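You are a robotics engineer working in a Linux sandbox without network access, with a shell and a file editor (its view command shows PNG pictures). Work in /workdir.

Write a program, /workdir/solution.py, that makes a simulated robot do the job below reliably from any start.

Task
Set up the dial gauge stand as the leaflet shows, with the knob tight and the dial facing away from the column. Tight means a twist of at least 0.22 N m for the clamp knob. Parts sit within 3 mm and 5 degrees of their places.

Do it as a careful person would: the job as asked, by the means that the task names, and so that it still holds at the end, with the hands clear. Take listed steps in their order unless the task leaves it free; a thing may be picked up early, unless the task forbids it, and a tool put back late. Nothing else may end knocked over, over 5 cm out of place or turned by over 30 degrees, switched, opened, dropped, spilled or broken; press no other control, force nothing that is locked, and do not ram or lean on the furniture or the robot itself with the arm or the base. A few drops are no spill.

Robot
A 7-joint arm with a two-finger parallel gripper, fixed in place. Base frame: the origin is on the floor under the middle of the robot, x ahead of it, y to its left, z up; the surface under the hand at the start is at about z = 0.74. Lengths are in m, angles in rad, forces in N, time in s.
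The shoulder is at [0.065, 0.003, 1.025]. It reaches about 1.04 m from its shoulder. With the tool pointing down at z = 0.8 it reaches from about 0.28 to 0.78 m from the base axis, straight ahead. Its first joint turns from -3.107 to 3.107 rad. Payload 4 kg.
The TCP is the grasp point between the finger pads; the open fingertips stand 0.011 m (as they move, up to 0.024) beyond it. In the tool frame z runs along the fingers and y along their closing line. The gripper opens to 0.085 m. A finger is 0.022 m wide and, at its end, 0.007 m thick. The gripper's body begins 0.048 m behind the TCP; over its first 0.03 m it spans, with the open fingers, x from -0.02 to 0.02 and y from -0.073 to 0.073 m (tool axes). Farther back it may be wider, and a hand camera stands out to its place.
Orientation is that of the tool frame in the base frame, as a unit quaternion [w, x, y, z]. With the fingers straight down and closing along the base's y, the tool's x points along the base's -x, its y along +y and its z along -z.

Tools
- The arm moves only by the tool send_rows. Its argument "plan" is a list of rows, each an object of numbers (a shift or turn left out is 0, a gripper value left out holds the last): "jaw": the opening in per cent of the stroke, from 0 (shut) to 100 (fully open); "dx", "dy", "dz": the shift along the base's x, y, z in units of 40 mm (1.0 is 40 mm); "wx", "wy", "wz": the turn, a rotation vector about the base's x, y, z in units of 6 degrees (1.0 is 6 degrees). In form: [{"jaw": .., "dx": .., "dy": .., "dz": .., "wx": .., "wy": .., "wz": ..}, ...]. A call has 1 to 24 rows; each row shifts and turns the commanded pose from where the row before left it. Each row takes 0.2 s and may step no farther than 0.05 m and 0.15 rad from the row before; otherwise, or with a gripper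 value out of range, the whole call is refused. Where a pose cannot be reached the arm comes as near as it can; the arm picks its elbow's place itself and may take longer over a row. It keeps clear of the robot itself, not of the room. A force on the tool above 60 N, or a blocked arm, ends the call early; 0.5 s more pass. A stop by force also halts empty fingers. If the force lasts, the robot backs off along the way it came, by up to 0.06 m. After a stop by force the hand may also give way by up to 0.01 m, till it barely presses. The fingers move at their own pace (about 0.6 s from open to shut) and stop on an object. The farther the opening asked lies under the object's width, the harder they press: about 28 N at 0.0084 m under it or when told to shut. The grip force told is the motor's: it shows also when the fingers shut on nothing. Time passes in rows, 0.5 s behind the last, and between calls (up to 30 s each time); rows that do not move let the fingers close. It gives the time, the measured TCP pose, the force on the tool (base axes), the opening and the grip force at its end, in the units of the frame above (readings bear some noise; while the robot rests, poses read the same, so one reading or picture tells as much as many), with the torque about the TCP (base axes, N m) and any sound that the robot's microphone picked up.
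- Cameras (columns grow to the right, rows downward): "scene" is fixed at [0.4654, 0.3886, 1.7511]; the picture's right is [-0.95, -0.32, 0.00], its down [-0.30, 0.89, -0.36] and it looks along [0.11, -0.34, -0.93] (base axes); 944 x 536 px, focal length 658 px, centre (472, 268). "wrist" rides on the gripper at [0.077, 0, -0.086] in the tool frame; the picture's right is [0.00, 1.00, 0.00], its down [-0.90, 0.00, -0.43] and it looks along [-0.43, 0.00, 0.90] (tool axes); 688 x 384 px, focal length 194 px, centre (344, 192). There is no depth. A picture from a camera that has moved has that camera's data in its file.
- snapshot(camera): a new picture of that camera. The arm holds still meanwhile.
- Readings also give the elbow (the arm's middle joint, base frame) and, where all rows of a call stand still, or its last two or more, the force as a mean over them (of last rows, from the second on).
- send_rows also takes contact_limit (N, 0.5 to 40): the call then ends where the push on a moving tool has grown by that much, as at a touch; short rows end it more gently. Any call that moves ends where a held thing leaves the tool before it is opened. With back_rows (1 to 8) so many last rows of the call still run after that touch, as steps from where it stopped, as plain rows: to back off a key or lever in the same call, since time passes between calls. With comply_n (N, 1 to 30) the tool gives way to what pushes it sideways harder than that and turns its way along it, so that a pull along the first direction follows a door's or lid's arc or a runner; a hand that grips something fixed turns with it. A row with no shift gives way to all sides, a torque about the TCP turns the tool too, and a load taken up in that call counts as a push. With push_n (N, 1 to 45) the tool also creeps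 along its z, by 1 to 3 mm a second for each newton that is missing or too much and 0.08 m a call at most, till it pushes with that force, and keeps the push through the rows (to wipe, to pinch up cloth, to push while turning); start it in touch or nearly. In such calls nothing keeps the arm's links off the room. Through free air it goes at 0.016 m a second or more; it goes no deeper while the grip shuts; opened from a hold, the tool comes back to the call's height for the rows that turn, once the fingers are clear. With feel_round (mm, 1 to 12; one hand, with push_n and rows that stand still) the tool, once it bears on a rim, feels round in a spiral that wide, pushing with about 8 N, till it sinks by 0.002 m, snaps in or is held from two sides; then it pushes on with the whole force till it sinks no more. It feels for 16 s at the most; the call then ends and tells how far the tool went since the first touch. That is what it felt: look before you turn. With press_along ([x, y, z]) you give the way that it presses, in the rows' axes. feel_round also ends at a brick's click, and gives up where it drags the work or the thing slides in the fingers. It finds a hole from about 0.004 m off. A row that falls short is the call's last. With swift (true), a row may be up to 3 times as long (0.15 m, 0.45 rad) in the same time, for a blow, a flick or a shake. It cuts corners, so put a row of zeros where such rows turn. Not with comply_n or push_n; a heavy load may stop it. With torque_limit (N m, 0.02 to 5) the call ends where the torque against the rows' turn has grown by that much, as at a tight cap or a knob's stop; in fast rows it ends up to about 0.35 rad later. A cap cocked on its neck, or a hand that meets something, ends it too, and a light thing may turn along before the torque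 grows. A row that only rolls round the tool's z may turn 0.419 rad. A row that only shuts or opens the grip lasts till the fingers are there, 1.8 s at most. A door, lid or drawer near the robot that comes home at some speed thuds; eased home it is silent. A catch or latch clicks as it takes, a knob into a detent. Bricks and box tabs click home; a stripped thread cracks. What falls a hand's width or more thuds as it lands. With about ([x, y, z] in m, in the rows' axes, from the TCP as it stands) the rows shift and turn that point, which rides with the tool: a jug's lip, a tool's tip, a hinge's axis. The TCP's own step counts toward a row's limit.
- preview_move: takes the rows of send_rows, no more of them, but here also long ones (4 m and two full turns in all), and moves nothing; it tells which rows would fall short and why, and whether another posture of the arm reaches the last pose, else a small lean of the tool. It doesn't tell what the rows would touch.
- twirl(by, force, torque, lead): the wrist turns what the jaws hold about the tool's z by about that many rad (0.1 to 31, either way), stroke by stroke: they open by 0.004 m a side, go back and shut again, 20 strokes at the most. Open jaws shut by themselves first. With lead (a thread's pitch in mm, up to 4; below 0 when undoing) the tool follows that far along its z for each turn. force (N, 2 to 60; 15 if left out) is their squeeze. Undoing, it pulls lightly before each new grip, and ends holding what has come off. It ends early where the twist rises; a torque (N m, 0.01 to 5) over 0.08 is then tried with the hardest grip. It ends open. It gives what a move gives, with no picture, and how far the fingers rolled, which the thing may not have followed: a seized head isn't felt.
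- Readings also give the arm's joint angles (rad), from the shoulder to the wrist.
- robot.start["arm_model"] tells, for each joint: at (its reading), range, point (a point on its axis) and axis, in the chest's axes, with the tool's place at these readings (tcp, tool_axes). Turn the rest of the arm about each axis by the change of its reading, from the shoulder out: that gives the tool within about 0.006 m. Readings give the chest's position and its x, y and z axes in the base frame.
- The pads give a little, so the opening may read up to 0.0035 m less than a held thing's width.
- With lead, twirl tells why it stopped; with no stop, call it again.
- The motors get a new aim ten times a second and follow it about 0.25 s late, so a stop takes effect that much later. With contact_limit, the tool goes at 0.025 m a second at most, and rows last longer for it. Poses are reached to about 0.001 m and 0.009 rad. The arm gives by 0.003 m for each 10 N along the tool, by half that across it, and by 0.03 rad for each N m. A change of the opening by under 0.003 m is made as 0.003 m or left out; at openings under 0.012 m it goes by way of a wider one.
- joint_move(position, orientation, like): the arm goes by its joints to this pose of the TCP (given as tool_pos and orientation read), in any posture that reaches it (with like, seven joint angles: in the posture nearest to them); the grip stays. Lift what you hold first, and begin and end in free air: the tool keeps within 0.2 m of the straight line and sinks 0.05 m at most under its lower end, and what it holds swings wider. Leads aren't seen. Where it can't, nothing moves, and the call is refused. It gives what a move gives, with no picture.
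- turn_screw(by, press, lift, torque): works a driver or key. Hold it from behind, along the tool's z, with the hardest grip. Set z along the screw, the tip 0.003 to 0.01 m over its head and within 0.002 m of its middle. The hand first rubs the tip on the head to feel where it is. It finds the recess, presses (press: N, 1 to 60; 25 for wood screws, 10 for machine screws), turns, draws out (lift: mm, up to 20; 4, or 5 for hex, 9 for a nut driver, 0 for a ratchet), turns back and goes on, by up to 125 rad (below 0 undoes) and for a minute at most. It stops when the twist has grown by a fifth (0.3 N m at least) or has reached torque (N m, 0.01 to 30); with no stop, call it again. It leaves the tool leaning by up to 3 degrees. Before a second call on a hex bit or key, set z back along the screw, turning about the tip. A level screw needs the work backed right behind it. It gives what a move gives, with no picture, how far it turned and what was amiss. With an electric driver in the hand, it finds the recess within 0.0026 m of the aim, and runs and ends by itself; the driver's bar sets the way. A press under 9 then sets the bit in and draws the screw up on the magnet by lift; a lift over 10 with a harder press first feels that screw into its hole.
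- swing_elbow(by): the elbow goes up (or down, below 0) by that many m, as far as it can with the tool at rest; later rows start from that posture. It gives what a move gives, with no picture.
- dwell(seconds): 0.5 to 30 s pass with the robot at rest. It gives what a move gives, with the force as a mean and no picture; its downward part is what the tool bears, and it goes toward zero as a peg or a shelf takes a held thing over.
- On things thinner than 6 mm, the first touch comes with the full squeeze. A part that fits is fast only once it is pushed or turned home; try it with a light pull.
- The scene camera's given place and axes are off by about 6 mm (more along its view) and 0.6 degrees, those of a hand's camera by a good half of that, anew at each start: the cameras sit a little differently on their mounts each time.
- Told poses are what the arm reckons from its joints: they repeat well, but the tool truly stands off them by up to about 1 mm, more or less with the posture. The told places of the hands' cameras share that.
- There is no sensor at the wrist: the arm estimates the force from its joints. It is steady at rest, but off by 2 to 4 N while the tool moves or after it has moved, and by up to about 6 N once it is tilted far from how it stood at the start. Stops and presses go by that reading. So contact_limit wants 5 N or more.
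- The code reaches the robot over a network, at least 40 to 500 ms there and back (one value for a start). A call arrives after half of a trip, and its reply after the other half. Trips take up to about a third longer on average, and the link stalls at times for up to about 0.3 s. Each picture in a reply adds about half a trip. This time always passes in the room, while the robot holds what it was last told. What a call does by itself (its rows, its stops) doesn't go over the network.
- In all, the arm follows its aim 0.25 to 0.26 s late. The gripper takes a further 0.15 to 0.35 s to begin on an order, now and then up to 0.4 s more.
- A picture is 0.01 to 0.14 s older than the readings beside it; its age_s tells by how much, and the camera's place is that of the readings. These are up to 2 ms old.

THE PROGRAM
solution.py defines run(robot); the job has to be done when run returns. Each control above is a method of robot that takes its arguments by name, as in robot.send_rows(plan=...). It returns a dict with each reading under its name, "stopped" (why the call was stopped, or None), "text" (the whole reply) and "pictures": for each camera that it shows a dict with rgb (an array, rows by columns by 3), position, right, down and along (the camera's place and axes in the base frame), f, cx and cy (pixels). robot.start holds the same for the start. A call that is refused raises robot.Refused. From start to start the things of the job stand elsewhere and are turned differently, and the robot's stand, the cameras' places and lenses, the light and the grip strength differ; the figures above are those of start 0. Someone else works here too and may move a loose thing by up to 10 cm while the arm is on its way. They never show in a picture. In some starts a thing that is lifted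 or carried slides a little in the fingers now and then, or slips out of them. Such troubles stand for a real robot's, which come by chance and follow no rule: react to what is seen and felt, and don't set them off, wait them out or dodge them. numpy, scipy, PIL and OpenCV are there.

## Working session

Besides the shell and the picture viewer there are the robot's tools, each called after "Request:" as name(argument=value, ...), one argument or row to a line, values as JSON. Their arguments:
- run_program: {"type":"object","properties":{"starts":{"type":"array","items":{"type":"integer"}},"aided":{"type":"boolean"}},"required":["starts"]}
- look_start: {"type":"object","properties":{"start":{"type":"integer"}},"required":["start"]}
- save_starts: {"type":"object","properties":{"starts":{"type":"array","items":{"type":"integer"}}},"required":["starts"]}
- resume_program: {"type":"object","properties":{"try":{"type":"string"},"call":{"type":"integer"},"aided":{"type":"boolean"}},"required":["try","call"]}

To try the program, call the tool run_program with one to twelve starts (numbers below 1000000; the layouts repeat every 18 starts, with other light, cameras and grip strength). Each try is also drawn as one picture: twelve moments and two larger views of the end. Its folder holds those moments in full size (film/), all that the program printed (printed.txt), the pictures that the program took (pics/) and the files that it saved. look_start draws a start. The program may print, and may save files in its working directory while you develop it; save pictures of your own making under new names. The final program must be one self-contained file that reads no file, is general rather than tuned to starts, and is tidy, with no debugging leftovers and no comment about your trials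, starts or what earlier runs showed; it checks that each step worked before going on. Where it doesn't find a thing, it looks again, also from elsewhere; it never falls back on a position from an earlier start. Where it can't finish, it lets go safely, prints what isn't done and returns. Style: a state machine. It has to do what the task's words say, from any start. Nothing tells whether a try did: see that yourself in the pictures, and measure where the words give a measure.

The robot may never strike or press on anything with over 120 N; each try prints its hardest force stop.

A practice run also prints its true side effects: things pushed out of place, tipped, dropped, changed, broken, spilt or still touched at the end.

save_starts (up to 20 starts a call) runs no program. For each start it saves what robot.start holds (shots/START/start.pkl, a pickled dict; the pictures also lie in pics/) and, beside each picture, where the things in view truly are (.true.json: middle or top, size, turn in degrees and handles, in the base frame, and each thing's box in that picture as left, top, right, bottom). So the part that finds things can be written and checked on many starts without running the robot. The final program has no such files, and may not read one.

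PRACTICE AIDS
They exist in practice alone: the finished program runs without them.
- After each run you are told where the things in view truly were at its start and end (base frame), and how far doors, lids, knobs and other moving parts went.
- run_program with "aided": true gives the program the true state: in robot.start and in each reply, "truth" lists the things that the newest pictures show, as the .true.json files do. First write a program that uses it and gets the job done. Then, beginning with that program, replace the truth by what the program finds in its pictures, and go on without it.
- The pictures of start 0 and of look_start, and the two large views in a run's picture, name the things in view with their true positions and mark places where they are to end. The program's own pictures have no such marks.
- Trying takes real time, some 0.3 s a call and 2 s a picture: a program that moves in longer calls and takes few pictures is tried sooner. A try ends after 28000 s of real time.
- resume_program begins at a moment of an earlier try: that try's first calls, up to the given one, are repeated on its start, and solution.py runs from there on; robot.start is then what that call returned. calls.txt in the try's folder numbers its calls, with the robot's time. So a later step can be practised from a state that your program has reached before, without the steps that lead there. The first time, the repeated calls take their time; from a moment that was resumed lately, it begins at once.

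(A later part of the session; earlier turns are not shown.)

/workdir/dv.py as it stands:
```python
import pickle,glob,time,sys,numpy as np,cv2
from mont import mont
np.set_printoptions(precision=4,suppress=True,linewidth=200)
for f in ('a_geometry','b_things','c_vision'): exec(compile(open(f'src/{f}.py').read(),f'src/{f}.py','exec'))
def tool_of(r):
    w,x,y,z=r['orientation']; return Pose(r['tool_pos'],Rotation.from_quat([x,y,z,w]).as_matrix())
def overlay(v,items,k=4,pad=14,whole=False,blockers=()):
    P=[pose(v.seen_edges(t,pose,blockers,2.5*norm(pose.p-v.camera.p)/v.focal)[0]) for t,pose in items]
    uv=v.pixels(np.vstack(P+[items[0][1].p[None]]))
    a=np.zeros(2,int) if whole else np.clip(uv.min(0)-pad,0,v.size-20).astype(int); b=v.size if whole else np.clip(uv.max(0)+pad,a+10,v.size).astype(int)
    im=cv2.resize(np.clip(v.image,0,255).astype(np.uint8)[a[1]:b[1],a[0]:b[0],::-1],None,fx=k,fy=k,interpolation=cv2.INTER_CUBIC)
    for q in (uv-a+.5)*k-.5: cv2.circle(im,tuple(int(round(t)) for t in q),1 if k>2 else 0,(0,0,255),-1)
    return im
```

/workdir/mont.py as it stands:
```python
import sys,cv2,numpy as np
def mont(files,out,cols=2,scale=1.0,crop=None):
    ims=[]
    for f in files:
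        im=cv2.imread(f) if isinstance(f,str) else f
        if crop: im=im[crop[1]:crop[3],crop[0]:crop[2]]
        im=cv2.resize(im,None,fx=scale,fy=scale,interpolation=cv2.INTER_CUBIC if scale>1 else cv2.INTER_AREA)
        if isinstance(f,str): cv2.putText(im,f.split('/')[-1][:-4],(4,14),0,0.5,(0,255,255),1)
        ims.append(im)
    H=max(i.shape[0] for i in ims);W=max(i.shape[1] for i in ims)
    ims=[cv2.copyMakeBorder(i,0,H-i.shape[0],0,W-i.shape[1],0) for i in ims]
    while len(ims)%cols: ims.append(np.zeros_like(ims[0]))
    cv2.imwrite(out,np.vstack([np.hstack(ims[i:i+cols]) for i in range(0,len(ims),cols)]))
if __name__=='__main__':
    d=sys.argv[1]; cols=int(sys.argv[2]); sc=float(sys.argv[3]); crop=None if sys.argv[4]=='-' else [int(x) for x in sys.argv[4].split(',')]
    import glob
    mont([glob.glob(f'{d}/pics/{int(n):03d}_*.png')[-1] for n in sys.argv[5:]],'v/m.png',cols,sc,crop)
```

```bash
cd /workdir && cat src/f_job.py; cat ed.py rp.py ov.py
```

```text
# ---------------------------------------------------------------------------- the job

State = Enum("State", "SURVEY CALIBRATE CHOOSE SEARCH APPROACH GRASP CARRY PARK ALIGN SEAT TIGHTEN "
                      "RELEASE CHECK RECOVER FINISH END")
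NEAR_LOOKS = [(0.47, 0.62, 0.3), (0.47, 0, 0.3), (0.47, -0.55, 0.3), (0.6, 0, 0.7)]     # distance, bearing, lean
FAR_LOOKS = [(0.70, -0.36, 0.3), (0.68, 0.03, 0.3), (0.70, 0.42, 0.3)]
WORK_AREA = np.array([0.65, 0.05, 0]), 0.6                      # middle and radius
BUSH_IN_REST = 0.042
FLAT = np.array([1, 1, 0])


class Job:
    """The state machine. Each state is the method of its name and returns the next state."""

    def __init__(self, robot):
        self.arm = Arm(robot)
        self.bench = Bench(self.arm)
        self.places = self.bench.places
        self.views, self.fitted, self.setbacks = [], [], Counter()
        self.part = self.plan = self.held = self.seen_held = None
        self.parking = False

    def run(self):
        state = State.SURVEY
        while state is not State.END:
            note("STATE", state.name, self.part and self.part.name)
            try:
                state = getattr(self, state.name.lower())()
            except (Setback, self.arm.robot.Refused) as trouble:
                note("SETBACK", trouble)
                self.setbacks[self.part] += 1
                self.trouble = trouble
                print("setback:", self.part and self.part.name, trouble)
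                state = State.RECOVER if self.setbacks[self.part] < 4 and self.part else State.END

    # -- moving and looking

    def travel(self, goal):
        skin = hand_skin(self.arm.opening)
        if self.held:
            skin = np.vstack([skin, self.held(self.part.skin)])
        out, into = self.bench.route(goal, skin, self.part if self.held else None)
        if norm(out.p - self.arm.aim.p) > 0.005 and not self.arm.move(out):
            raise Setback("the way up was stopped")
        if not self.arm.swing(into):
            raise Setback("the way across was stopped")
        if norm(goal.p - into.p) > 0.005 and not self.arm.move(goal, contact_limit=10):
            raise Setback("the way down was stopped")

    def look_from(self, poses):
        views, skin = [], hand_skin(self.arm.opening)
        for pose in poses:
            if self.arm.strain(pose) < np.inf and self.bench.room([pose], skin, None, TALLEST) > MARGIN:
                self.travel(pose)
                views.append(self.arm.look())
        return views

    def look_around(self, looks):
        return self.look_from(Pose(turn(bearing * Z) @ [distance, 0, self.bench.level + 0.23], hand_axes(bearing, lean))
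                              for distance, bearing, lean in looks)

    def find(self, thing, views, centre, radius):
        """Look for the thing in the views; enter its place, or forget it. Tell whether it was found."""
        level, known = self.bench.level, self.bench.solids(thing)
        ways = [(Pose(), level, "bench", known)]
        if thing is BUSH:
            ways.append((Pose(), level + BUSH_IN_REST, "white", self.bench.solids(BUSH, REST)))
        if thing is REST:
            ways = [(Pose(), level, "bench", known)]
        merit, pose = max((Pattern(thing, resting).search(views, others, height, ground, centre, radius)
                           for resting, height, ground, others in ways), key=lambda entry: entry[0])
        note("find", thing.name, merit, pose)
        self.places.pop(thing, None)
        if merit > 0.25:
            self.places[thing] = pose
        return thing in self.places

    def refit_base(self, view, blockers=()):
        """Follow the base, which stands loose, together with the parts on it."""
        old = self.places[BASE]
        others = self.bench.solids(BASE, *([self.part] if self.held else [])) + list(blockers)
        new, share = fit([view], BASE, old, [0.002, 0.002, 0, 0, 0, 0.02], blockers=others)
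        note("base", share, (new.p - old.p) * 1000, np.degrees(turn_vector(new.R @ old.R.T)[2]))
        if share < 0.3:
            raise Setback("the base is not where it was")
        for thing in [BASE] + self.fitted:
            self.places[thing] = new * old.inverse() * self.places[thing]

    def see_held(self, view, guess):
        """The held part's pose in the tool frame, as the view shows it."""
        part, tool = self.part, view.tool
        pivot = tool * Pose(guess(min(part.holds, key=lambda hold: abs(guess(hold)[0]))))
        pose, share = fit([view], part, tool * guess, [0.002, 0.0005, 0.002, 0.004, 0.03, 0.004], pivot)
        seen = tool.inverse() * pose
        note("held", share, (seen.p - guess.p) * 1000, np.degrees(turn_vector(seen.R @ guess.R.T)))
        return seen

    def check_hold(self):
        if abs(self.arm.opening - self.part.width) > 0.005:
            self.held = None
            raise Setback("it is not in the fingers")

    # -- the states

    def survey(self):
        self.views = self.look_around(NEAR_LOOKS)
        if not self.find(BASE, self.views, *WORK_AREA):
            raise Setback("the base is not in sight")
        leaflet = find_leaflet(self.views, self.bench.level, self.places[BASE].p)
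        note("leaflet", leaflet)
        if leaflet:
            self.places[LEAFLET] = leaflet
        self.views += self.look_around(FAR_LOOKS)
        return State.CALIBRATE

    def calibrate(self):
        """Learn how the camera sits on its mount from the base, seen from several sides."""
        middle = self.places[BASE](0.06 * Z)
        axes = [hand_axes(*way) for way in ((1.5, 0.5), (1.5, 0), (0, 0), (0, 0.5), (-1.5, 0), (-1.5, 0.5))]
        views = self.look_from(Pose(middle + 0.02 * Z - 0.09 * each[:, 2], each) for each in axes)
        base, _ = fit(views + self.views, BASE, self.places[BASE], [0.01, 0.01, 0.01, 0, 0, 0.05],
                      reaches=(12, 10, 8, 6, 4, 3), mount_spread=[0.004] * 3 + [0.008] * 3)
        turns = [fit(views, BASE, base * Pose(R=turn(quarter * np.pi / 2 * Z)), [0.001, 0.001, 0, 0, 0, 0.01],
                     reaches=(3, 2)) for quarter in range(4)]
        base, share = fit(views + self.views, BASE, max(turns, key=lambda entry: entry[1])[0],
                          [0.003, 0.003, 0.003, 0, 0, 0.02], mount_spread=[0.002] * 3 + [0.006] * 3)
        note("calibrated", share, base, self.arm.mount * 1000, [each[1] for each in turns])
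        if share < 0.3:
            raise Setback("the base does not look as it should")
        self.places[BASE], self.bench.level = base, base.p[2]
        leaflet = find_leaflet(self.views, self.bench.level, base.p)
        if leaflet:
            self.places[LEAFLET] = leaflet
        self.views += views
        for thing in (BUSH, REST, BRACKET, GAUGE, KNOB, SLEEVE, ANVIL, CYLINDER):
            near_bush = thing is REST and BUSH in self.places
            self.find(thing, self.views, *((self.places[BUSH].p, 0.05) if near_bush else WORK_AREA))
        return State.CHOOSE

    def choose(self):
        self.part = next((part for part in PARTS if part not in self.fitted), None)
        if not self.part:
            return State.FINISH
        return State.APPROACH if self.part in self.places else State.SEARCH

    def search(self):
        self.views = self.look_around(NEAR_LOOKS + FAR_LOOKS)
        if not self.find(self.part, self.views, *WORK_AREA):
            raise Setback("it is not in sight")
        return State.APPROACH

    def approach(self):
        """Plan the grip, go above it and make sure that the part still lies there."""
        part, pose = self.part, self.places[self.part]
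        self.plan = self.bench.plan_fitting(part, pose)
        self.parking = not self.plan
        self.plan = self.plan or self.bench.plan_parking(part, pose, self.views)
        if not self.plan:
            raise Setback("there is no way to take it")
        note("plan", self.parking, self.plan.cost, pose * self.plan.grip, self.plan.goal * self.plan.grip)
        self.arm.grip(part.width + GAP)
        self.travel(self.bench.hover(part, pose, self.plan.grip))
        view = self.arm.look()
        if not self.find(part, [view], pose.p, 0.02):
            return State.APPROACH if self.find(part, [view], pose.p, 0.15) else State.SEARCH
        draw("hover", view, [(part, self.places[part])])
        if not part.period and tilt(pose) < 0.1:
            self.places[part].R = pose.R
        moved = norm(self.places[part](part.skin) - pose(part.skin)).max()
        note("moved", moved * 1000, (self.places[part].p - pose.p) * 1000)
        return State.GRASP if moved < 0.005 else State.APPROACH

    def grasp(self):
        arm, part, pose = self.arm, self.part, self.places[self.part]
        hover, tool = self.bench.hover(part, pose, self.plan.grip), pose * self.plan.grip
        arm.move(hover)
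        if not arm.move(tool, step=0.003, contact_limit=8):
            raise Setback("the fingers met something")
        arm.grip(0)
        self.check_hold()
        view = arm.look()
        pose, share = fit([view], part, pose, [0.002, 0.002, 0, 0, 0, 0.05 * bool(part.period)],
                          blockers=self.bench.solids(part))
        draw("grasp", view, [(part, pose)])
        self.held = arm.tool.inverse() * pose
        note("grasped", share, arm.opening, (self.held.p - self.plan.grip.inverse().p) * 1000)
        self.seen_held = self.see_held(view, self.held)
        arm.shift(hover.p - tool.p, step=0.008)
        self.check_hold()
        return State.CARRY

    def carry(self):
        above = 0.02 if self.parking else self.part.entry + (0.035 if self.part is GAUGE else 0.016)
        self.travel(self.plan.goal.shifted(above * Z) * self.held.inverse())
        self.check_hold()
        return State.PARK if self.parking else State.ALIGN

    def park(self):
        arm = self.arm
        arm.shift(-0.026 * Z, step=0.0012, contact_limit=6)
        self.places[self.part] = arm.tool * self.held
        self.places[self.part].p[2] = self.bench.level
        return State.RELEASE

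    def align(self):
        arm, part = self.arm, self.part
        for _ in range(3):
            view = arm.look()
            self.refit_base(view, part.placed(arm.tool * self.held))
            seen = self.see_held(view, self.seen_held)
            draw("align", view, [(part, view.tool * seen), (BASE, self.places[BASE])])
            now, seat = arm.aim * self.held, self.bench.seat(part)
            note("align", (now.p - seat.p) * 1000, ((arm.aim * seen).p - seat.p) * 1000, np.degrees(turn_vector(now.R @ seat.R.T)))
            spin = turn_vector(seat.R @ now.R.T) if part.period else np.cross(now.R[:, 2], Z)
            goal = arm.aim.turned(spin, now.p).shifted((seat.p - now.p) * FLAT)
            far = norm(goal.p - arm.aim.p) > 0.002
            arm.move(goal)
            if not far:
                break
        return State.SEAT

    def seat(self):
        arm, part = self.arm, self.part
        home = arm.aim.shifted((self.bench.seat(part).p - (arm.aim * self.held).p) * Z)
        arm.move(home.shifted((part.entry + 0.003) * Z), step=0.002, contact_limit=6)
        arm.move(home.shifted(-0.004 * Z), step=0.001, contact_limit=7)
        for attempt in range(3):
            note("seating", (arm.tool.p - home.p) * 1000, np.degrees(turn_vector(arm.tool.R @ home.R.T)), arm.force, arm.reading["moment"])
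            if (arm.tool.p - home.p)[2] < (0.0075 if part is KNOB else 0.002):
                break
            if attempt == 0:
                arm.move(arm.tool.shifted((home.p - arm.tool.p - 0.006) * Z), step=0.001, contact_limit=16)
            else:
                arm.do("send_rows", plan=[{"dx": 0}] * 6, push_n=12, feel_round=3, press_along=[0, 0, -1])
                note(arm.reading["text"].splitlines()[-2:])
                arm.aim = arm.tool
        view = arm.look()
        draw("seated", view, [(part, view.tool * self.held), (BASE, self.places[BASE])])
        if part is KNOB:
            return State.TIGHTEN
        if (arm.tool.p - home.p)[2] > 0.0025:
            raise Setback("it does not go home")
        return State.RELEASE

    def tighten(self):
        arm = self.arm
        for _ in range(3):
            arm.do("twirl", by=12, force=20, torque=0.3, lead=1.25)
            note(arm.reading["text"].splitlines()[12:], arm.reading["moment"], arm.reading["joint angles"])
        arm.aim = arm.tool
        return State.RELEASE

    def release(self):
        arm, part = self.arm, self.part
        arm.grip(part.width + GAP)
        pose, grip = arm.tool * self.held, self.held.inverse()
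        self.held = None
        arm.move(self.bench.hover(part, pose, grip), step=0.008)
        return State.APPROACH if self.parking else State.CHECK

    def check(self):
        part = self.part
        self.places[part] = self.bench.seat(part)
        self.fitted.append(part)
        view = self.arm.look()
        self.refit_base(view)
        pose, share = fit([view], part, self.places[part], [0.002, 0.002, 0.002, 0, 0, 0], blockers=self.bench.solids(part))
        draw("check", view, [(part, pose), (BASE, self.places[BASE])])
        note("check", share, (pose.p - self.places[part].p) * 1000)
        return State.CHOOSE

    def recover(self):
        arm, part = self.arm, self.part
        arm.aim = arm.tool
        if self.held and abs(arm.opening - part.width) < 0.005:
            return State.END
        self.held = None
        self.places.pop(part, None)
        arm.grip(0.085)
        return State.SEARCH

    def finish(self):
        return State.END


def run(robot):
    Job(robot).run()
def sub(f,a,b,c=1):
    f='/workdir/src/'+f+'.py'; s=open(f).read(); assert a in s,(f,a); open(f,'w').write(s.replace(a,b) if c==0 else s.replace(a,b,c))
def between(f,a,b,new):
    f='/workdir/src/'+f+'.py'; s=open(f).read(); i=s.index(a); j=s.index(b,i) if b else len(s); open(f,'w').write(s[:i]+new+s[j:])
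import sys,glob,pickle,json,time,os
from mont import mont
exec(compile(''.join(open(f).read() for f in sorted(glob.glob('/workdir/src/[a-z]_*.py'))),'src','exec'))
OUT='/tmp/rp'; os.makedirs(OUT,exist_ok=True)
def load(run,mount=None):
    s,C=pickle.load(open(glob.glob(f'/workdir/runs/{run}*')[0]+'/rec.pkl','rb'))
    class R: start=s
    a=Arm(R); V={}
    if mount is not None: a.mount=mount
    for n,(name,k,r) in enumerate(C):
        if isinstance(r,str): continue
        if name=='snapshot': V[n+1]=(lambda r=r,t=a.tool,o=a.opening: View(_fat(r)['pictures']['wrist'],a.mount,t,o))
        elif 'tool_pos' in r: a.reading=r
    return a,V,C
def tones_im(v): return (np.dstack([v.tones['blue']+v.tones['black']*.6,v.tones['bench']*.6,v.tones['steel']])*v.free[...,None]*255).clip(0,255).astype(np.uint8)
def rgb_im(v): return np.clip(v.image,0,255).astype(np.uint8)[...,::-1].copy()
import sys,glob
from mont import mont
d=glob.glob(f'/workdir/runs/{sys.argv[1]}*')[0] if sys.argv[1]!='rp' else '/tmp/rp'
fs=[f for f in sorted(glob.glob(d+'/ov/*.jpg')) if int(sys.argv[2])<=int(f.split('/')[-1][:3])<=int(sys.argv[3])]
import cv2
ims=[]
H=int(sys.argv[4]) if len(sys.argv)>4 else 400
for f in fs:
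    im=cv2.imread(f); k=H/max(im.shape[:2]); im=cv2.resize(im,None,fx=k,fy=k,interpolation=cv2.INTER_AREA if k<1 else cv2.INTER_CUBIC); cv2.putText(im,f.split('/')[-1][:-4],(4,14),0,0.5,(0,255,255),1); ims.append(im)
mont(ims,'/workdir/v/m.png',min(len(ims),max(1,1600//H)))
```

View /workdir/start0/pics/000_scene.png

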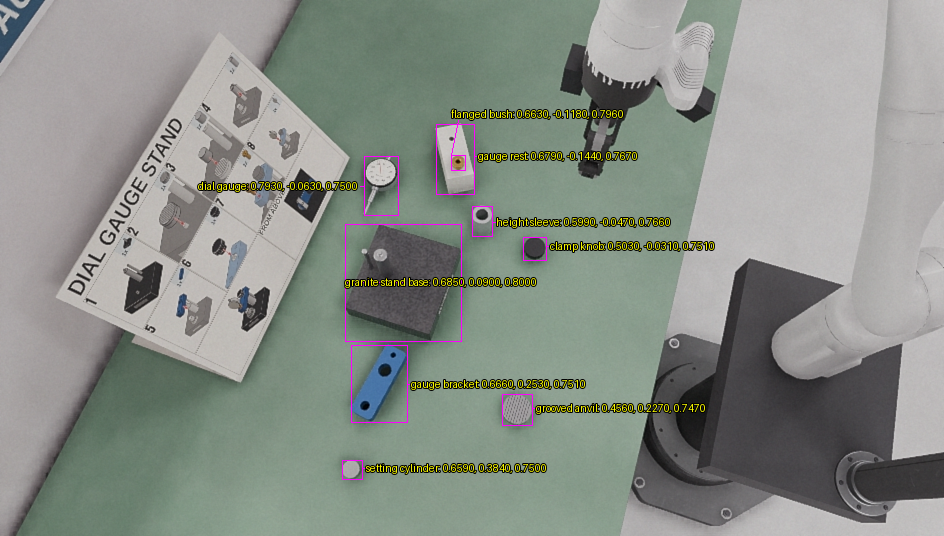

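```bash
cd /workdir && ls runs runs/01[0-3]* | head -100; cat t_plan.py; cat t_det.py; cat mont.py; ls shots | head -50
```

```text
runs:
002_start4
003_start0
004_start0
005_start0
006_start1
007_start0
008_start11
008_start12
008_start13
008_start14
008_start15
008_start16
008_start2
008_start3
008_start4
008_start5
008_start7
008_start9
009_start1
010_start1
011_start1
012_start1
013_start10
013_start13
013_start2
013_start8
014_start8

runs/010_start1:
calls.txt
film
film.png
log.txt
ov
pics
printed.txt
rec.pkl
solution.py

runs/011_start1:
calls.txt
film
film.png
log.txt
ov
pics
printed.txt
rec.pkl
solution.py

runs/012_start1:
calls.txt
film
film.png
log.txt
ov
pics
printed.txt
rec.pkl
solution.py

runs/013_start10:
calls.txt
film
film.png
log.txt
ov
pics
printed.txt
rec.pkl
solution.py

runs/013_start13:
calls.txt
film
film.png
log.txt
ov
pics
printed.txt
rec.pkl
solution.py

runs/013_start2:
calls.txt
film
film.png
log.txt
ov
pics
printed.txt
rec.pkl
solution.py

runs/013_start8:
calls.txt
film
film.png
log.txt
import sys,glob,pickle,json,time
exec(''.join(open(f).read() for f in sorted(glob.glob('/workdir/src/[a-z]_*.py'))))
def truth_places(s):
    T={}
    for f in glob.glob(f'shots/{s}/pics/*.true.json')+glob.glob(f'shots/{s}/*.true.json'):
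        j=json.load(open(f)); j=j if isinstance(j,list) else j.get('things',j)
        for t in j: T.setdefault(t['name'],t)
    import os
    if os.path.exists(f'runs/008_start{s}/log.pkl'):
        for l in pickle.load(open(f'runs/008_start{s}/log.pkl','rb')):
            for t in l[3]: T.setdefault(t['name'],t)
    P={}
    for th in PARTS+[BASE,REST,LEAFLET]:
        t=T.get({BASE:'granite stand base',LEAFLET:'gauge stand leaflet'}.get(th,th.name))
        if not t: continue
        yaw=np.radians(t['yaw']+{BRACKET:90,GAUGE:-90,BASE:90,LEAFLET:90}.get(th,0)); 
        if th is LEAFLET: yaw=wrap(2*yaw)/2
        p=Pose([*t['centre'][:2],t['foot_top_z'][0]],turn(yaw*Z))
        P[th]=p*Pose([{BRACKET:.019,GAUGE:-.0215,LEAFLET:-.0965}.get(th,0),0,0])
    return P
class V:
    tones={'bench':1}; free=1
    def pixels(s,p): return p
    def sample(s,i,p): return np.ones(p.shape[:-1]+(2,))
if __name__=='__main__':
  for s in map(int,sys.argv[1:]) if sys.argv[1:] else range(18):
    class R: start=pickle.load(open(f'shots/{s}/start.pkl','rb'))
    b=Bench(Arm(R)); b.places.update(truth_places(s)); out=[]; t0=time.time()
    for part in PARTS:
        if part not in b.places: out.append('?'); b.places[part]=b.seat(part); continue
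        pose=b.places[part]; p=b.plan_fitting(part,pose); tag=''
        if not p: p=b.plan_parking(part,pose,[V()]); tag='PARK'
        if not p: out.append(part.name[-5:]+' NONE')
        else:
            t=pose*p.grip; g=p.grip; 
            out.append('%s%s %.1f l%.0f j%.1f z%.0f'%(part.name[-3:],tag,p.cost,np.degrees(tilt(t,-1)),b.arm.joints_for(t)[6],1000*g(fingertip(part.width)*Z)[2])+(' y%.0f'%np.degrees(np.arctan2(g.R[0,1],-g.R[1,1])) if part.period else ''))
        b.places[part]=b.seat(part)
    print(s,'|'.join(out),'%.0fs'%(time.time()-t0))
from dv import *
L=pickle.load(open('runs/008_start2/log.pkl','rb'))
for l in L[:3]:
    v=View(l[2],np.zeros(6),tool_of(l[1]),.085); c=tool_of(l[1]).inverse()*v.told; print(c.p,turn_vector(c.R@CAMERA_ON_TOOL.R.T))
t=time.time(); PAT={th:Pattern(th,Pose()) for th in PARTS+[BASE,REST]}; print('pat',time.time()-t)
ims=[]
for s in [2,3,4,5,7,9,11,12,13,14,15,16]:
    L=pickle.load(open(f'runs/008_start{s}/log.pkl','rb')); T={t['name']:t for l in L for t in l[3]}
    t=time.time(); m=np.zeros(6); V=[View(l[2],m,tool_of(l[1]),.085) for l in L]; out=[]; found={}
    c=np.array([.65,0.05,0]); ts=[time.time()-t]
    for th in [BASE,LEAFLET,BUSH,REST,BRACKET,GAUGE,KNOB,SLEEVE,ANVIL,CYLINDER]:
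        t=time.time()
        known=[x for k,p in found.items() for x in k.placed(p)]
        if th is LEAFLET: sc,p=1,find_leaflet(V,.74,found[BASE].p)
        elif th is BUSH: sc,p=PAT[th].search(V,known,.782,'white',c,.6)
        elif th is REST: sc,p=PAT[th].search(V,known,.74,'bench',found[BUSH].p,.05)
        else: sc,p=PAT[th].search(V,known,.74,'bench',c,.6)
        ts.append(time.time()-t)
        if p is None: out.append(th.name[-5:]+' none'); continue
        found[th]=p; tr=T.get({'granite base':'granite stand base'}.get(th.name,th.name))
        cen=p([-.019,0,0] if th is BRACKET else [.0215,0,0] if th is GAUGE else [0,0,0])
        e=norm(cen[:2]-tr['centre'][:2])*1000 if tr else -1
        yaw=np.degrees(np.arctan2(p.R[1,0],p.R[0,0])); dy=np.degrees(wrap(np.radians(yaw-tr['yaw']))) if tr and th.period else yaw*bool(th.period)
        out.append('%s %.2f %.0f'%(th.name[-5:],sc,e)+('/%.0f'%dy if th.period else ''))
    print(s,' | '.join(out),np.round(ts,1).sum())
    if s in (3,12,14,13): ims.append(overlay(V[3],list(found.items()),1,whole=True)); ims.append((np.dstack([V[3].tones['blue']+V[3].tones['black']*.6,V[3].tones['bench']*.6,V[3].tones['steel']])*V[3].free[...,None]*255).clip(0,255).astype(np.uint8))
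print(np.round(ts,2))
mont(ims,'v/m.png',2)
import sys,cv2,numpy as np
def mont(files,out,cols=2,scale=1.0,crop=None):
    ims=[]
    for f in files:
        im=cv2.imread(f) if isinstance(f,str) else f
        if crop: im=im[crop[1]:crop[3],crop[0]:crop[2]]
        im=cv2.resize(im,None,fx=scale,fy=scale,interpolation=cv2.INTER_CUBIC if scale>1 else cv2.INTER_AREA)
        if isinstance(f,str): cv2.putText(im,f.split('/')[-1][:-4],(4,14),0,0.5,(0,255,255),1)
        ims.append(im)
    H=max(i.shape[0] for i in ims);W=max(i.shape[1] for i in ims)
    ims=[cv2.copyMakeBorder(i,0,H-i.shape[0],0,W-i.shape[1],0) for i in ims]
    while len(ims)%cols: ims.append(np.zeros_like(ims[0]))
    cv2.imwrite(out,np.vstack([np.hstack(ims[i:i+cols]) for i in range(0,len(ims),cols)]))
if __name__=='__main__':
    d=sys.argv[1]; cols=int(sys.argv[2]); sc=float(sys.argv[3]); crop=None if sys.argv[4]=='-' else [int(x) for x in sys.argv[4].split(',')]
    import glob
    mont([glob.glob(f'{d}/pics/{int(n):03d}_*.png')[-1] for n in sys.argv[5:]],'v/m.png',cols,sc,crop)
0
1
10
11
12
13
14
15
16
17
2
3
4
5
6
7
8
9
```

View /workdir/runs/013_start10/film.png

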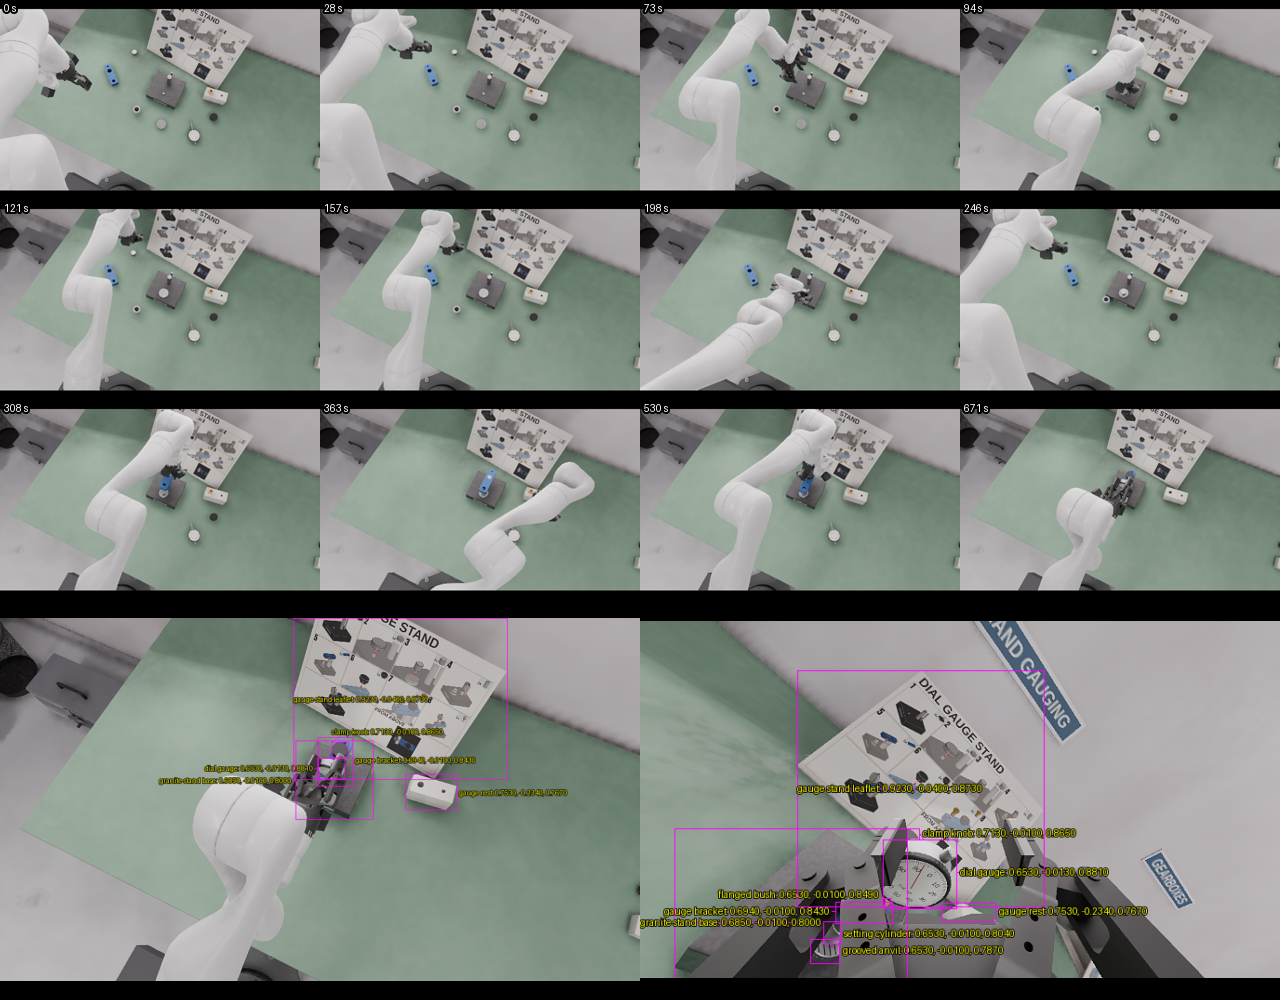

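```bash
cd /workdir && cut -c1-210 runs/013_start10/log.txt | sed -n 1,400p | grep -v "^[0-9]* STATE" | awk 'NR>30' | head -150
```

```text
31   . send_rows 1x[-0.  -0.3  0. ]  [0.5237 -0.0599 0.7838] F [-0.7 -0.2 1] w 0.056 0.1 t 84.8 
32   . send_rows 7x[  0.    0.  -20.4] {'contact_limit': 8} [0.5242 -0.06 0.764] F [1.2 -0.5 1.2] w 0.056 0.1 t 86.8 
33   . send_rows 1x[0 0 0]  [0.524 -0.0598 0.7639] F [1.1 -0.2 1.1] w 0.044 39.2 t 88.5 
34 grasped 0.7518 0.044 [-0.3   0.64  0.29]
34 held 0.8541 [ 0.12  0.1  -0.75] [-0.12 -0.8  -0.  ]
35   . send_rows 3x[ 0.   0.  20.4]  [0.5235 -0.06 0.7844] F [1 -1 -1.7] w 0.044 39.1 t 89.8 
36   . send_rows 3x[ 0.  0. 70.]  [0.5233 -0.0601 0.8543] F [0.1 0.5 -2.2] w 0.044 38.5 t 91.5 
37   . joint_move   [0.6535 -0.0106 0.8476] F [0.8 -0.4 -0.4] w 0.044 38.6 t 93.5 
38   . send_rows 1x[  0.   0. -20.] {'contact_limit': 10} [0.6537 -0.0106 0.8278] F [0.9 0.1 -0.4] w 0.044 38.6 t 94.9 
39 base 0.8116 [-0.22 -0.31  0.  ] -0.08229
39 held 0.8632 [-0.52  0.16  0.05] [-0.06 -0.04 -0.  ]
39 align [ 0.22  0.26 24.  ] [-0.18  0.   24.7 ] [ 0.   -0.    0.08]
40   . send_rows 1x[-0.2 -0.3  0. ]  [0.6538 -0.0106 0.8282] F [0.9 0.2 -0.4] w 0.044 38.4 t 95.9 
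41   . send_rows 7x[  0.   0. -13.] {'contact_limit': 6} [0.6536 -0.0107 0.8146] F [2.4 1.1 -1.1] w 0.044 38.9 t 97.9 
42   . send_rows 16x[  0.   0. -15.] {'contact_limit': 7} [0.653 -0.0105 0.8038] F [1.6 -0.4 0.3] w 0.044 38.4 t 102.1 stopped in row 16: the force on the tool changed by as much as was asked; the commanded pos
42 seating [-0.36  0.28 -0.1 ] [ 0.    0.11 -0.  ] [ 1.6 -0.4  0.3] [0.07 0.21 0.15]
44   . send_rows 1x[0 0 0]  [0.653 -0.0105 0.8038] F [1.8 -0.5 0.1] w 0.0563 0.2 t 103.4 
45   . send_rows 3x[-0.4  0.3 20.2]  [0.6531 -0.0103 0.8241] F [1.2 -0.3 -0.4] w 0.0563 0 t 104.6 
46 base 0.8412 [-0.06  0.2   0.  ] 0.0138
46 check 0.9159 [0.14 0.04 0.81]
46 plan False 0.9693 P[0.8016 0.2227 0.7685|x [0.93 0.25 0.26] z [ 0.25  0.07 -0.97]] P[0.6476 -0.0112 0.8225|x [ 0.97 -0.    0.26] z [ 0.26 -0.   -0.97]]
47   . send_rows 1x[0 0 0]  [0.6532 -0.0103 0.8239] F [1.1 -0.3 -0.5] w 0.0371 0 t 106.2 
48   . send_rows 3x[-40.    0.6  40. ]  [0.6135 -0.0097 0.8638] F [1.3 0.1 0] w 0.0376 0 t 107.9 
49   . joint_move   [0.8016 0.2231 0.8358] F [0 1.2 2.6] w 0.0376 0 t 110.6 
50   . send_rows 2x[  0.   0. -40.] {'contact_limit': 10} [0.8012 0.2231 0.7954] F [2.7 1.7 1.8] w 0.0376 0.1 t 112.8 
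51 find setting cylinder 0.9954 P[0.8063 0.2244 0.7386|x [1. 0. 0.] z [0. 0. 1.]]
51 moved 0.5226 [-0.46  0.25  0.  ]
52   . send_rows 1x[-0.5  0.2  0. ]  [0.8017 0.2228 0.7958] F [2.7 1.8 1.9] w 0.0376 0 t 113.8 
53   . send_rows 10x[  0.    0.  -27.2] {'contact_limit': 8} [0.8008 0.223 0.7681] F [1.1 -0.3 -0.6] w 0.0371 0.2 t 116.4 
54   . send_rows 1x[0 0 0]  [0.8008 0.2232 0.7695] F [1 0.1 0.2] w 0.0248 38.5 t 117.6 
55 grasped 0.6875 0.0248 [-0.03  0.97  1.02]
55 held 0.7857 [-0.6  -0.31  0.16] [ 0.02 -1.5   0.01]
56   . send_rows 4x[ 0.   0.  27.2]  [0.8007 0.2227 0.7961] F [0.8 0.4 -1.3] w 0.0248 39.5 t 119.2 
57   . send_rows 3x[ 0.  0. 70.]  [0.8008 0.2229 0.8656] F [1.4 -0.6 0.1] w 0 28 t 120.9 stopped in row 3: the held thing left the tool; the commanded pose is now the measured one
57 SETBACK the way up was stopped
58   . send_rows 1x[0 0 0]  [0.801 0.223 0.8655] F [1.8 -0.7 0.1] w 0.0851 0.1 t 122.3 
59   . joint_move   [0.3822 0.2732 0.9689] F [1 0.7 0.8] w 0.0851 0 t 126.8 
61   . joint_move   [0.47 -0.0004 0.9689] F [2.4 0.3 -0.5] w 0.0851 0.2 t 129.8 
63   . joint_move   [0.4005 -0.2456 0.9685] F [2 1.8 0.1] w 0.0851 0.1 t 132.4 
65   . joint_move   [0.6004 -0 0.9682] F [2 0.9 1.2] w 0.0851 0 t 135.2 
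67   . joint_move   [0.6553 -0.2471 0.9686] F [1.3 2.1 -0.4] w 0.0851 0 t 138.9 
69   . joint_move   [0.6793 0.0201 0.9687] F [1.4 0.1 0.4] w 0.0851 0.1 t 141.3 
71   . joint_move   [0.6393 0.2854 0.9682] F [0.9 0 0.3] w 0.0851 0 t 143.7 
72 find setting cylinder 0.989 P[0.8006 0.2267 0.7386|x [1. 0. 0.] z [0. 0. 1.]]
72 plan False 0.8455 P[0.7954 0.2254 0.7685|x [0.93 0.25 0.26] z [ 0.25  0.07 -0.97]] P[0.6476 -0.0112 0.8225|x [ 0.97 -0.    0.26] z [ 0.26 -0.   -0.97]]
73   . send_rows 1x[0 0 0]  [0.6394 0.2851 0.9687] F [0.8 0.1 0.3] w 0.0368 0.2 t 145.9 
74   . joint_move   [0.7958 0.225 0.8359] F [0 0.8 0.9] w 0.0368 0 t 148.5 
75   . send_rows 2x[  0.   0. -40.] {'contact_limit': 10} [0.7955 0.2251 0.7955] F [0.6 0.4 0.8] w 0.0368 0 t 150.7 
76 find setting cylinder 0.9961 P[0.8003 0.2270 0.7386|x [1. 0. 0.] z [0. 0. 1.]]
76 moved 0.3801 [-0.29  0.24  0.  ]
77   . send_rows 1x[-0.3  0.2  0. ]  [0.7956 0.2251 0.7959] F [0.4 0.4 0.7] w 0.0368 0 t 151.7 
78   . send_rows 10x[  0.    0.  -27.2] {'contact_limit': 8} [0.7952 0.2255 0.7686] F [1.9 0.9 1] w 0.0368 0 t 154.3 
79   . send_rows 1x[0 0 0]  [0.7952 0.2257 0.7687] F [1.4 1.2 1.3] w 0.0248 38.7 t 155.7 
80 grasped 0.7007 0.0248 [-0.34  1.34  0.1 ]
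80 held 0.7802 [-0.8  -0.18  0.85] [ 0.01 -1.34  0.  ]
81   . send_rows 4x[ 0.   0.  27.2]  [0.7953 0.2253 0.7961] F [-0.1 1.2 -0.8] w 0.0248 38.7 t 157.3 
82   . send_rows 3x[ 0.  0. 70.]  [0.7951 0.2256 0.866] F [1 0.6 -1.2] w 0.0248 39.1 t 159 
83   . joint_move   [0.6081 -0.0098 0.8592] F [0.5 1.4 -0.7] w 0.0248 39.1 t 162.6 
84   . send_rows 2x[ 40.   -0.6 -20. ] {'contact_limit': 10} [0.6474 -0.01 0.8382] F [2.1 0.6 -0.8] w 0.0248 38.8 t 165 
85 base 0.7692 [-0.27 -0.07  0.  ] -0.05356
85 held 0.8095 [-0.27 -0.32  1.58] [0.03 3.49 0.01]
85 align [ 0.27  0.04 16.  ] [-0.15  0.54 13.38] [ -0.     0.   -14.95]
86   . send_rows 1x[-0.3 -0.   0. ]  [0.6474 -0.01 0.8386] F [2.1 0.7 -0.6] w 0.0248 39.2 t 166 
87   . send_rows 7x[  0.   0. -13.] {'contact_limit': 6} [0.6476 -0.0101 0.8255] F [2.8 -1.5 0.4] w 0.0248 38.8 t 168 
88   . send_rows 8x[ 0.  0. -7.] {'contact_limit': 7} [0.6477 -0.0101 0.8233] F [3 -1.3 1.6] w 0.0248 39.3 t 170.3 stopped in row 8: the force on the tool changed by as much as was asked; the commanded pose now
88 seating [-0.   -0.23  0.6 ] [-0.02  0.01  0.11] [ 3.  -1.3  1.6] [0.11 0.5 0.2]
90   . send_rows 1x[0 0 0]  [0.6478 -0.0101 0.8233] F [3.4 -1.4 1.1] w 0.0376 0.1 t 171.7 
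91   . send_rows 4x[ 0.1 -0.2 27. ]  [0.6475 -0.01 0.8506] F [0.7 -0.5 0] w 0.0376 0.1 t 173.1 
92 base 0.7292 [ 0.43 -0.01  0.  ] 0.1873
92 check 0.537 [-1.28  0.55  0.11]
92 plan False 0.01386 P[0.5309 0.0668 0.7866|x [0.97 0.26 0.  ] z [ 0.  0. -1.]] P[0.7131 -0.0113 0.8266|x [1. 0. 0.] z [ 0.  0. -1.]]
93   . send_rows 1x[0 0 0]  [0.6472 -0.01 0.8502] F [0.7 -0.4 -0.1] w 0.0445 0.1 t 174.4 
94   . send_rows 1x[ 0.  0. 20.]  [0.648 -0.0105 0.8709] F [1.3 0.6 0.5] w 0.0445 0.1 t 175.6 
95   . joint_move   [0.5309 0.067 0.8452] F [1.8 1.2 1.1] w 0.0445 0 t 177 
96   . send_rows 1x[  0.   0. -20.] {'contact_limit': 10} [0.5312 0.0671 0.8251] F [2.5 -0.2 2.5] w 0.0445 0.1 t 178.4 
97 find height sleeve 0.9159 P[0.5311 0.0666 0.7386|x [1. 0. 0.] z [0. 0. 1.]]
97 moved 0.3021 [ 0.21 -0.22  0.  ]
98   . send_rows 1x[ 0.2 -0.2  0. ]  [0.5311 0.0671 0.8252] F [2.4 -0.2 2.4] w 0.0445 0 t 179.4 
99   . send_rows 13x[  0.    0.  -38.3] {'contact_limit': 8} [0.5311 0.0667 0.7868] F [0.5 0.6 0.9] w 0.0445 0.1 t 182.6 
100   . send_rows 1x[0 0 0]  [0.531 0.0671 0.7878] F [0.3 0.4 0.7] w 0.0317 38.5 t 183.8 
101 grasped 0.8672 0.0317 [-0.39  0.72  1.17]
101 held 0.8231 [-0.04 -0.02 -0.76] [ 0.11 -0.59  0.  ]
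102   . send_rows 5x[ 0.   0.  38.3]  [0.5313 0.0668 0.8263] F [0.6 0.1 1.2] w 0 28.2 t 185.7 stopped in row 5: the held thing left the tool; the commanded pose is now the measured one
102 SETBACK it is not in the fingers
103   . send_rows 1x[0 0 0]  [0.5312 0.0668 0.826] F [0.6 0.1 1.2] w 0.0848 0.1 t 187.3 
104   . joint_move   [0.3824 0.2732 0.9695] F [1.4 0.7 1.2] w 0.0848 0 t 189.7 
106   . joint_move   [0.4703 -0.0001 0.9689] F [1.2 1.2 0.7] w 0.0848 0 t 192.6 
108   . joint_move   [0.4002 -0.246 0.9683] F [1.6 0.4 1.8] w 0.0848 0.1 t 195.3 
110   . joint_move   [0.6002 0.0004 0.9686] F [0.3 -0.4 2] w 0.0848 0.2 t 198.1 
112   . joint_move   [0.6557 -0.2464 0.9688] F [-0.8 0.5 -0.1] w 0.0848 0 t 201.7 
114   . joint_move   [0.6801 0.0205 0.9687] F [-0.3 -2.1 0.6] w 0.0848 0 t 204.7 
116   . joint_move   [0.639 0.2854 0.9679] F [1.8 0.2 0.6] w 0.0848 0 t 206.9 
117 find height sleeve 0.9263 P[0.5319 0.0620 0.7386|x [1. 0. 0.] z [0. 0. 1.]]
117 plan False 0.0149 P[0.5319 0.0620 0.7866|x [0.97 0.26 0.  ] z [ 0.  0. -1.]] P[0.7131 -0.0113 0.8266|x [1. 0. 0.] z [ 0.  0. -1.]]
118   . send_rows 1x[0 0 0]  [0.6391 0.2851 0.9679] F [1.8 -0.1 0.7] w 0.0448 0.1 t 208.9 
119   . joint_move   [0.5321 0.0624 0.8445] F [1.6 -1.2 0.3] w 0.0448 0 t 211.9 
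120   . send_rows 1x[  0.   0. -20.] {'contact_limit': 10} [0.532 0.0621 0.8246] F [1.2 0.2 0] w 0.0448 0.1 t 213.3 
121 find height sleeve 0.9152 P[0.5317 0.0618 0.7386|x [1. 0. 0.] z [0. 0. 1.]]
121 moved 0.3046 [-0.24 -0.18  0.  ]
122   . send_rows 1x[-0.2 -0.2  0. ]  [0.5321 0.0622 0.8249] F [1.1 0.1 -0.2] w 0.0448 0.1 t 214.3 
123   . send_rows 13x[  0.    0.  -38.3] {'contact_limit': 8} [0.5324 0.062 0.7869] F [1.4 0.9 1.2] w 0.0448 0 t 217.5 
124   . send_rows 1x[0 0 0]  [0.532 0.062 0.7873] F [1.9 0.9 1.4] w 0.0312 39.1 t 218.7 
125 grasped 0.8828 0.0312 [-0.4   0.34  0.67]
125 held 0.8197 [-0.02  0.02 -0.61] [-0.05 -0.51 -0.  ]
126   . send_rows 5x[ 0.   0.  38.3]  [0.532 0.0624 0.8255] F [1.1 -0.4 0.8] w 0.0312 39.1 t 220.5 
127   . send_rows 2x[ 0.  0. 40.]  [0.532 0.0622 0.8662] F [0.8 -0.6 -0.7] w 0.0312 39.4 t 221.8 
128   . joint_move   [0.6053 0.0454 0.8879] F [1.1 -0.9 1.2] w 0 28 t 223.6 the held thing left the tool; the commanded pose is now the measured one
128 SETBACK the way across was stopped
129   . send_rows 1x[0 0 0]  [0.6047 0.0462 0.8877] F [2.4 0.4 1.2] w 0.0851 0 t 225.2 
130   . joint_move   [0.3822 0.2736 0.9681] F [0.3 -0.1 1.5] w 0.0851 0 t 227.8 
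132   . joint_move   [0.4699 0.0001 0.9688] F [1.9 1.6 2.1] w 0.0851 0 t 230.7 
134   . joint_move   [0.4008 -0.2454 0.9683] F [1.6 -0.1 2.1] w 0.0851 0.2 t 233.3 
136   . joint_move   [0.6005 0.0007 0.9683] F [2.4 0.5 0.9] w 0.0851 0 t 236.2 
138   . joint_move   [0.6551 -0.2468 0.9689] F [-0.4 1.6 0.1] w 0.0851 0.1 t 239.7 
140   . joint_move   [0.6801 0.0205 0.9687] F [0.8 0.8 0.7] w 0.0851 0.1 t 241.9 
142   . joint_move   [0.6392 0.2862 0.9684] F [1 -0.8 1.2] w 0.0851 0.2 t 244 
143 find height sleeve 0.9107 P[0.5918 0.0486 0.7386|x [1. 0. 0.] z [0. 0. 1.]]
143 plan False 0.01098 P[0.5918 0.0486 0.7866|x [1. 0. 0.] z [ 0.  0. -1.]] P[0.7131 -0.0113 0.8266|x [1. 0. 0.] z [ 0.  0. -1.]]
144   . send_rows 1x[0 0 0]  [0.6393 0.286 0.9689] F [0.9 -0.9 0.7] w 0.0445 0 t 246.1 
145   . joint_move   [0.5918 0.0485 0.8449] F [0.2 -0.2 1.4] w 0.0445 0.1 t 248.2 
146   . send_rows 1x[  0.   0. -20.] {'contact_limit': 10} [0.5923 0.0485 0.8243] F [0 -0.5 1.2] w 0.0445 0 t 249.6 
147 find height sleeve 0.8562 P[0.5908 0.0486 0.7386|x [1. 0. 0.] z [0. 0. 1.]]
147 moved 0.9609 [-0.96 -0.05  0.  ]
148   . send_rows 1x[-1.  -0.1  0. ]  [0.5913 0.0482 0.8246] F [-0.3 -0.6 0.8] w 0.0445 0.1 t 250.6 
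149   . send_rows 13x[  0.    0.  -38.3] {'contact_limit': 8} [0.5906 0.0489 0.7866] F [0.4 -0.5 2] w 0.0445 0.1 t 253.8 
150   . send_rows 1x[0 0 0]  [0.5908 0.0491 0.7871] F [0.6 -0.2 2.2] w 0.032 39 t 255.6 
151 grasped 0.7944 0.032 [0.1  0.73 0.47]
151 held 0.652 [ 0.42  0.1  -0.66] [-0.02 -0.08 -0.  ]
152   . send_rows 5x[ 0.   0.  38.3]  [0.591 0.049 0.826] F [0.6 0.1 -0.6] w 0.032 38.4 t 257.5 
153   . send_rows 2x[ 0.  0. 40.]  [0.591 0.0487 0.8654] F [-0.1 -0.3 0.4] w 0.032 39 t 258.8 
154   . joint_move   [0.673 -0.0104 0.916] F [0.7 -0.1 -0.7] w 0.032 38.3 t 260.7 
155   . send_rows 2x[40.  -0.6  0. ] {'contact_limit': 10} [0.7132 -0.0108 0.9158] F [1.7 0.2 0.6] w 0.032 39 t 262.9 
156 base 0.909 [0.14 0.41 0.  ] -0.1182
156 held 0.771 [-0.15 -0.28 -0.3 ] [-0.01 -0.29 -0.  ]
156 align [-0.14 -0.35 89.  ] [ 0.13 -0.17 89.96] [0.   0.   0.12]
157   . send_rows 1x[0.1 0.3 0. ]  [0.7131 -0.0107 0.916] F [1.5 0.4 0.7] w 0.032 38.7 t 263.9 
158   . send_rows 7x[  0.   0. -13.] {'contact_limit': 6} [0.7136 -0.0099 0.9029] F [2 0.3 1.8] w 0.032 38.6 t 265.9 
159   . send_rows 24x[  0.   0. -24.] {'contact_limit': 7} [0.7129 -0.0106 0.8783] F [-0.4 -0.4 0.5] w 0.032 38.8 t 271.3 
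160   . send_rows 24x[  0.   0. -24.] {'contact_limit': 7} [0.7129 -0.0104 0.8545] F [-0.7 -0.3 0.7] w 0.032 39 t 276.7 
161   . send_rows 24x[  0.   0. -24.] {'contact_limit': 7} [0.713 -0.0105 0.8306] F [1.7 0.3 1] w 0.032 39 t 282.1 
162   . send_rows 8x[ 0.  0. -8.] {'contact_limit': 7} [0.713 -0.0104 0.8269] F [0.6 0.4 2.3] w 0.032 38.8 t 284.6 stopped in row 8: the force on the tool changed by as much as was asked; the commanded pose now
162 seating [-0.1  -0.16 -0.2 ] [ 0.    0.   -0.07] [0.6 0.4 2.3] [0.03 0.14 0.04]
164   . send_rows 1x[0 0 0]  [0.713 -0.0104 0.8269] F [0.7 0.3 1.9] w 0.044 0.1 t 286 
165   . send_rows 5x[-0.1 -0.2 37.8]  [0.7134 -0.0102 0.8656] F [1.8 1.5 0.3] w 0.044 0.1 t 287.6 
166 base 0.8528 [-0.29 -0.05  0.  ] -0.168
166 check 0.9263 [ 0.78 -0.1   0.43]
166 plan False 0.04297 P[0.6521 0.2794 0.7657|x [0.65 0.76 0.  ] z [ 0.  0. -1.]] P[0.7049 -0.0111 0.8577|x [ 1. -0.  0.] z [ 0.  0. -1.]]
167   . send_rows 1x[0 0 0]  [0.7133 -0.0104 0.8642] F [1.9 1.5 0.5] w 0.048 0.1 t 289 
168   . send_rows 2x[ 0.  0. 40.]  [0.7131 -0.0103 0.9055] F [-0.4 0.5 1.3] w 0.048 0 t 290.3 
169   . joint_move   [0.6524 0.2792 0.8639] F [-0.1 -1.3 1.7] w 0.048 0 t 292.2 
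```

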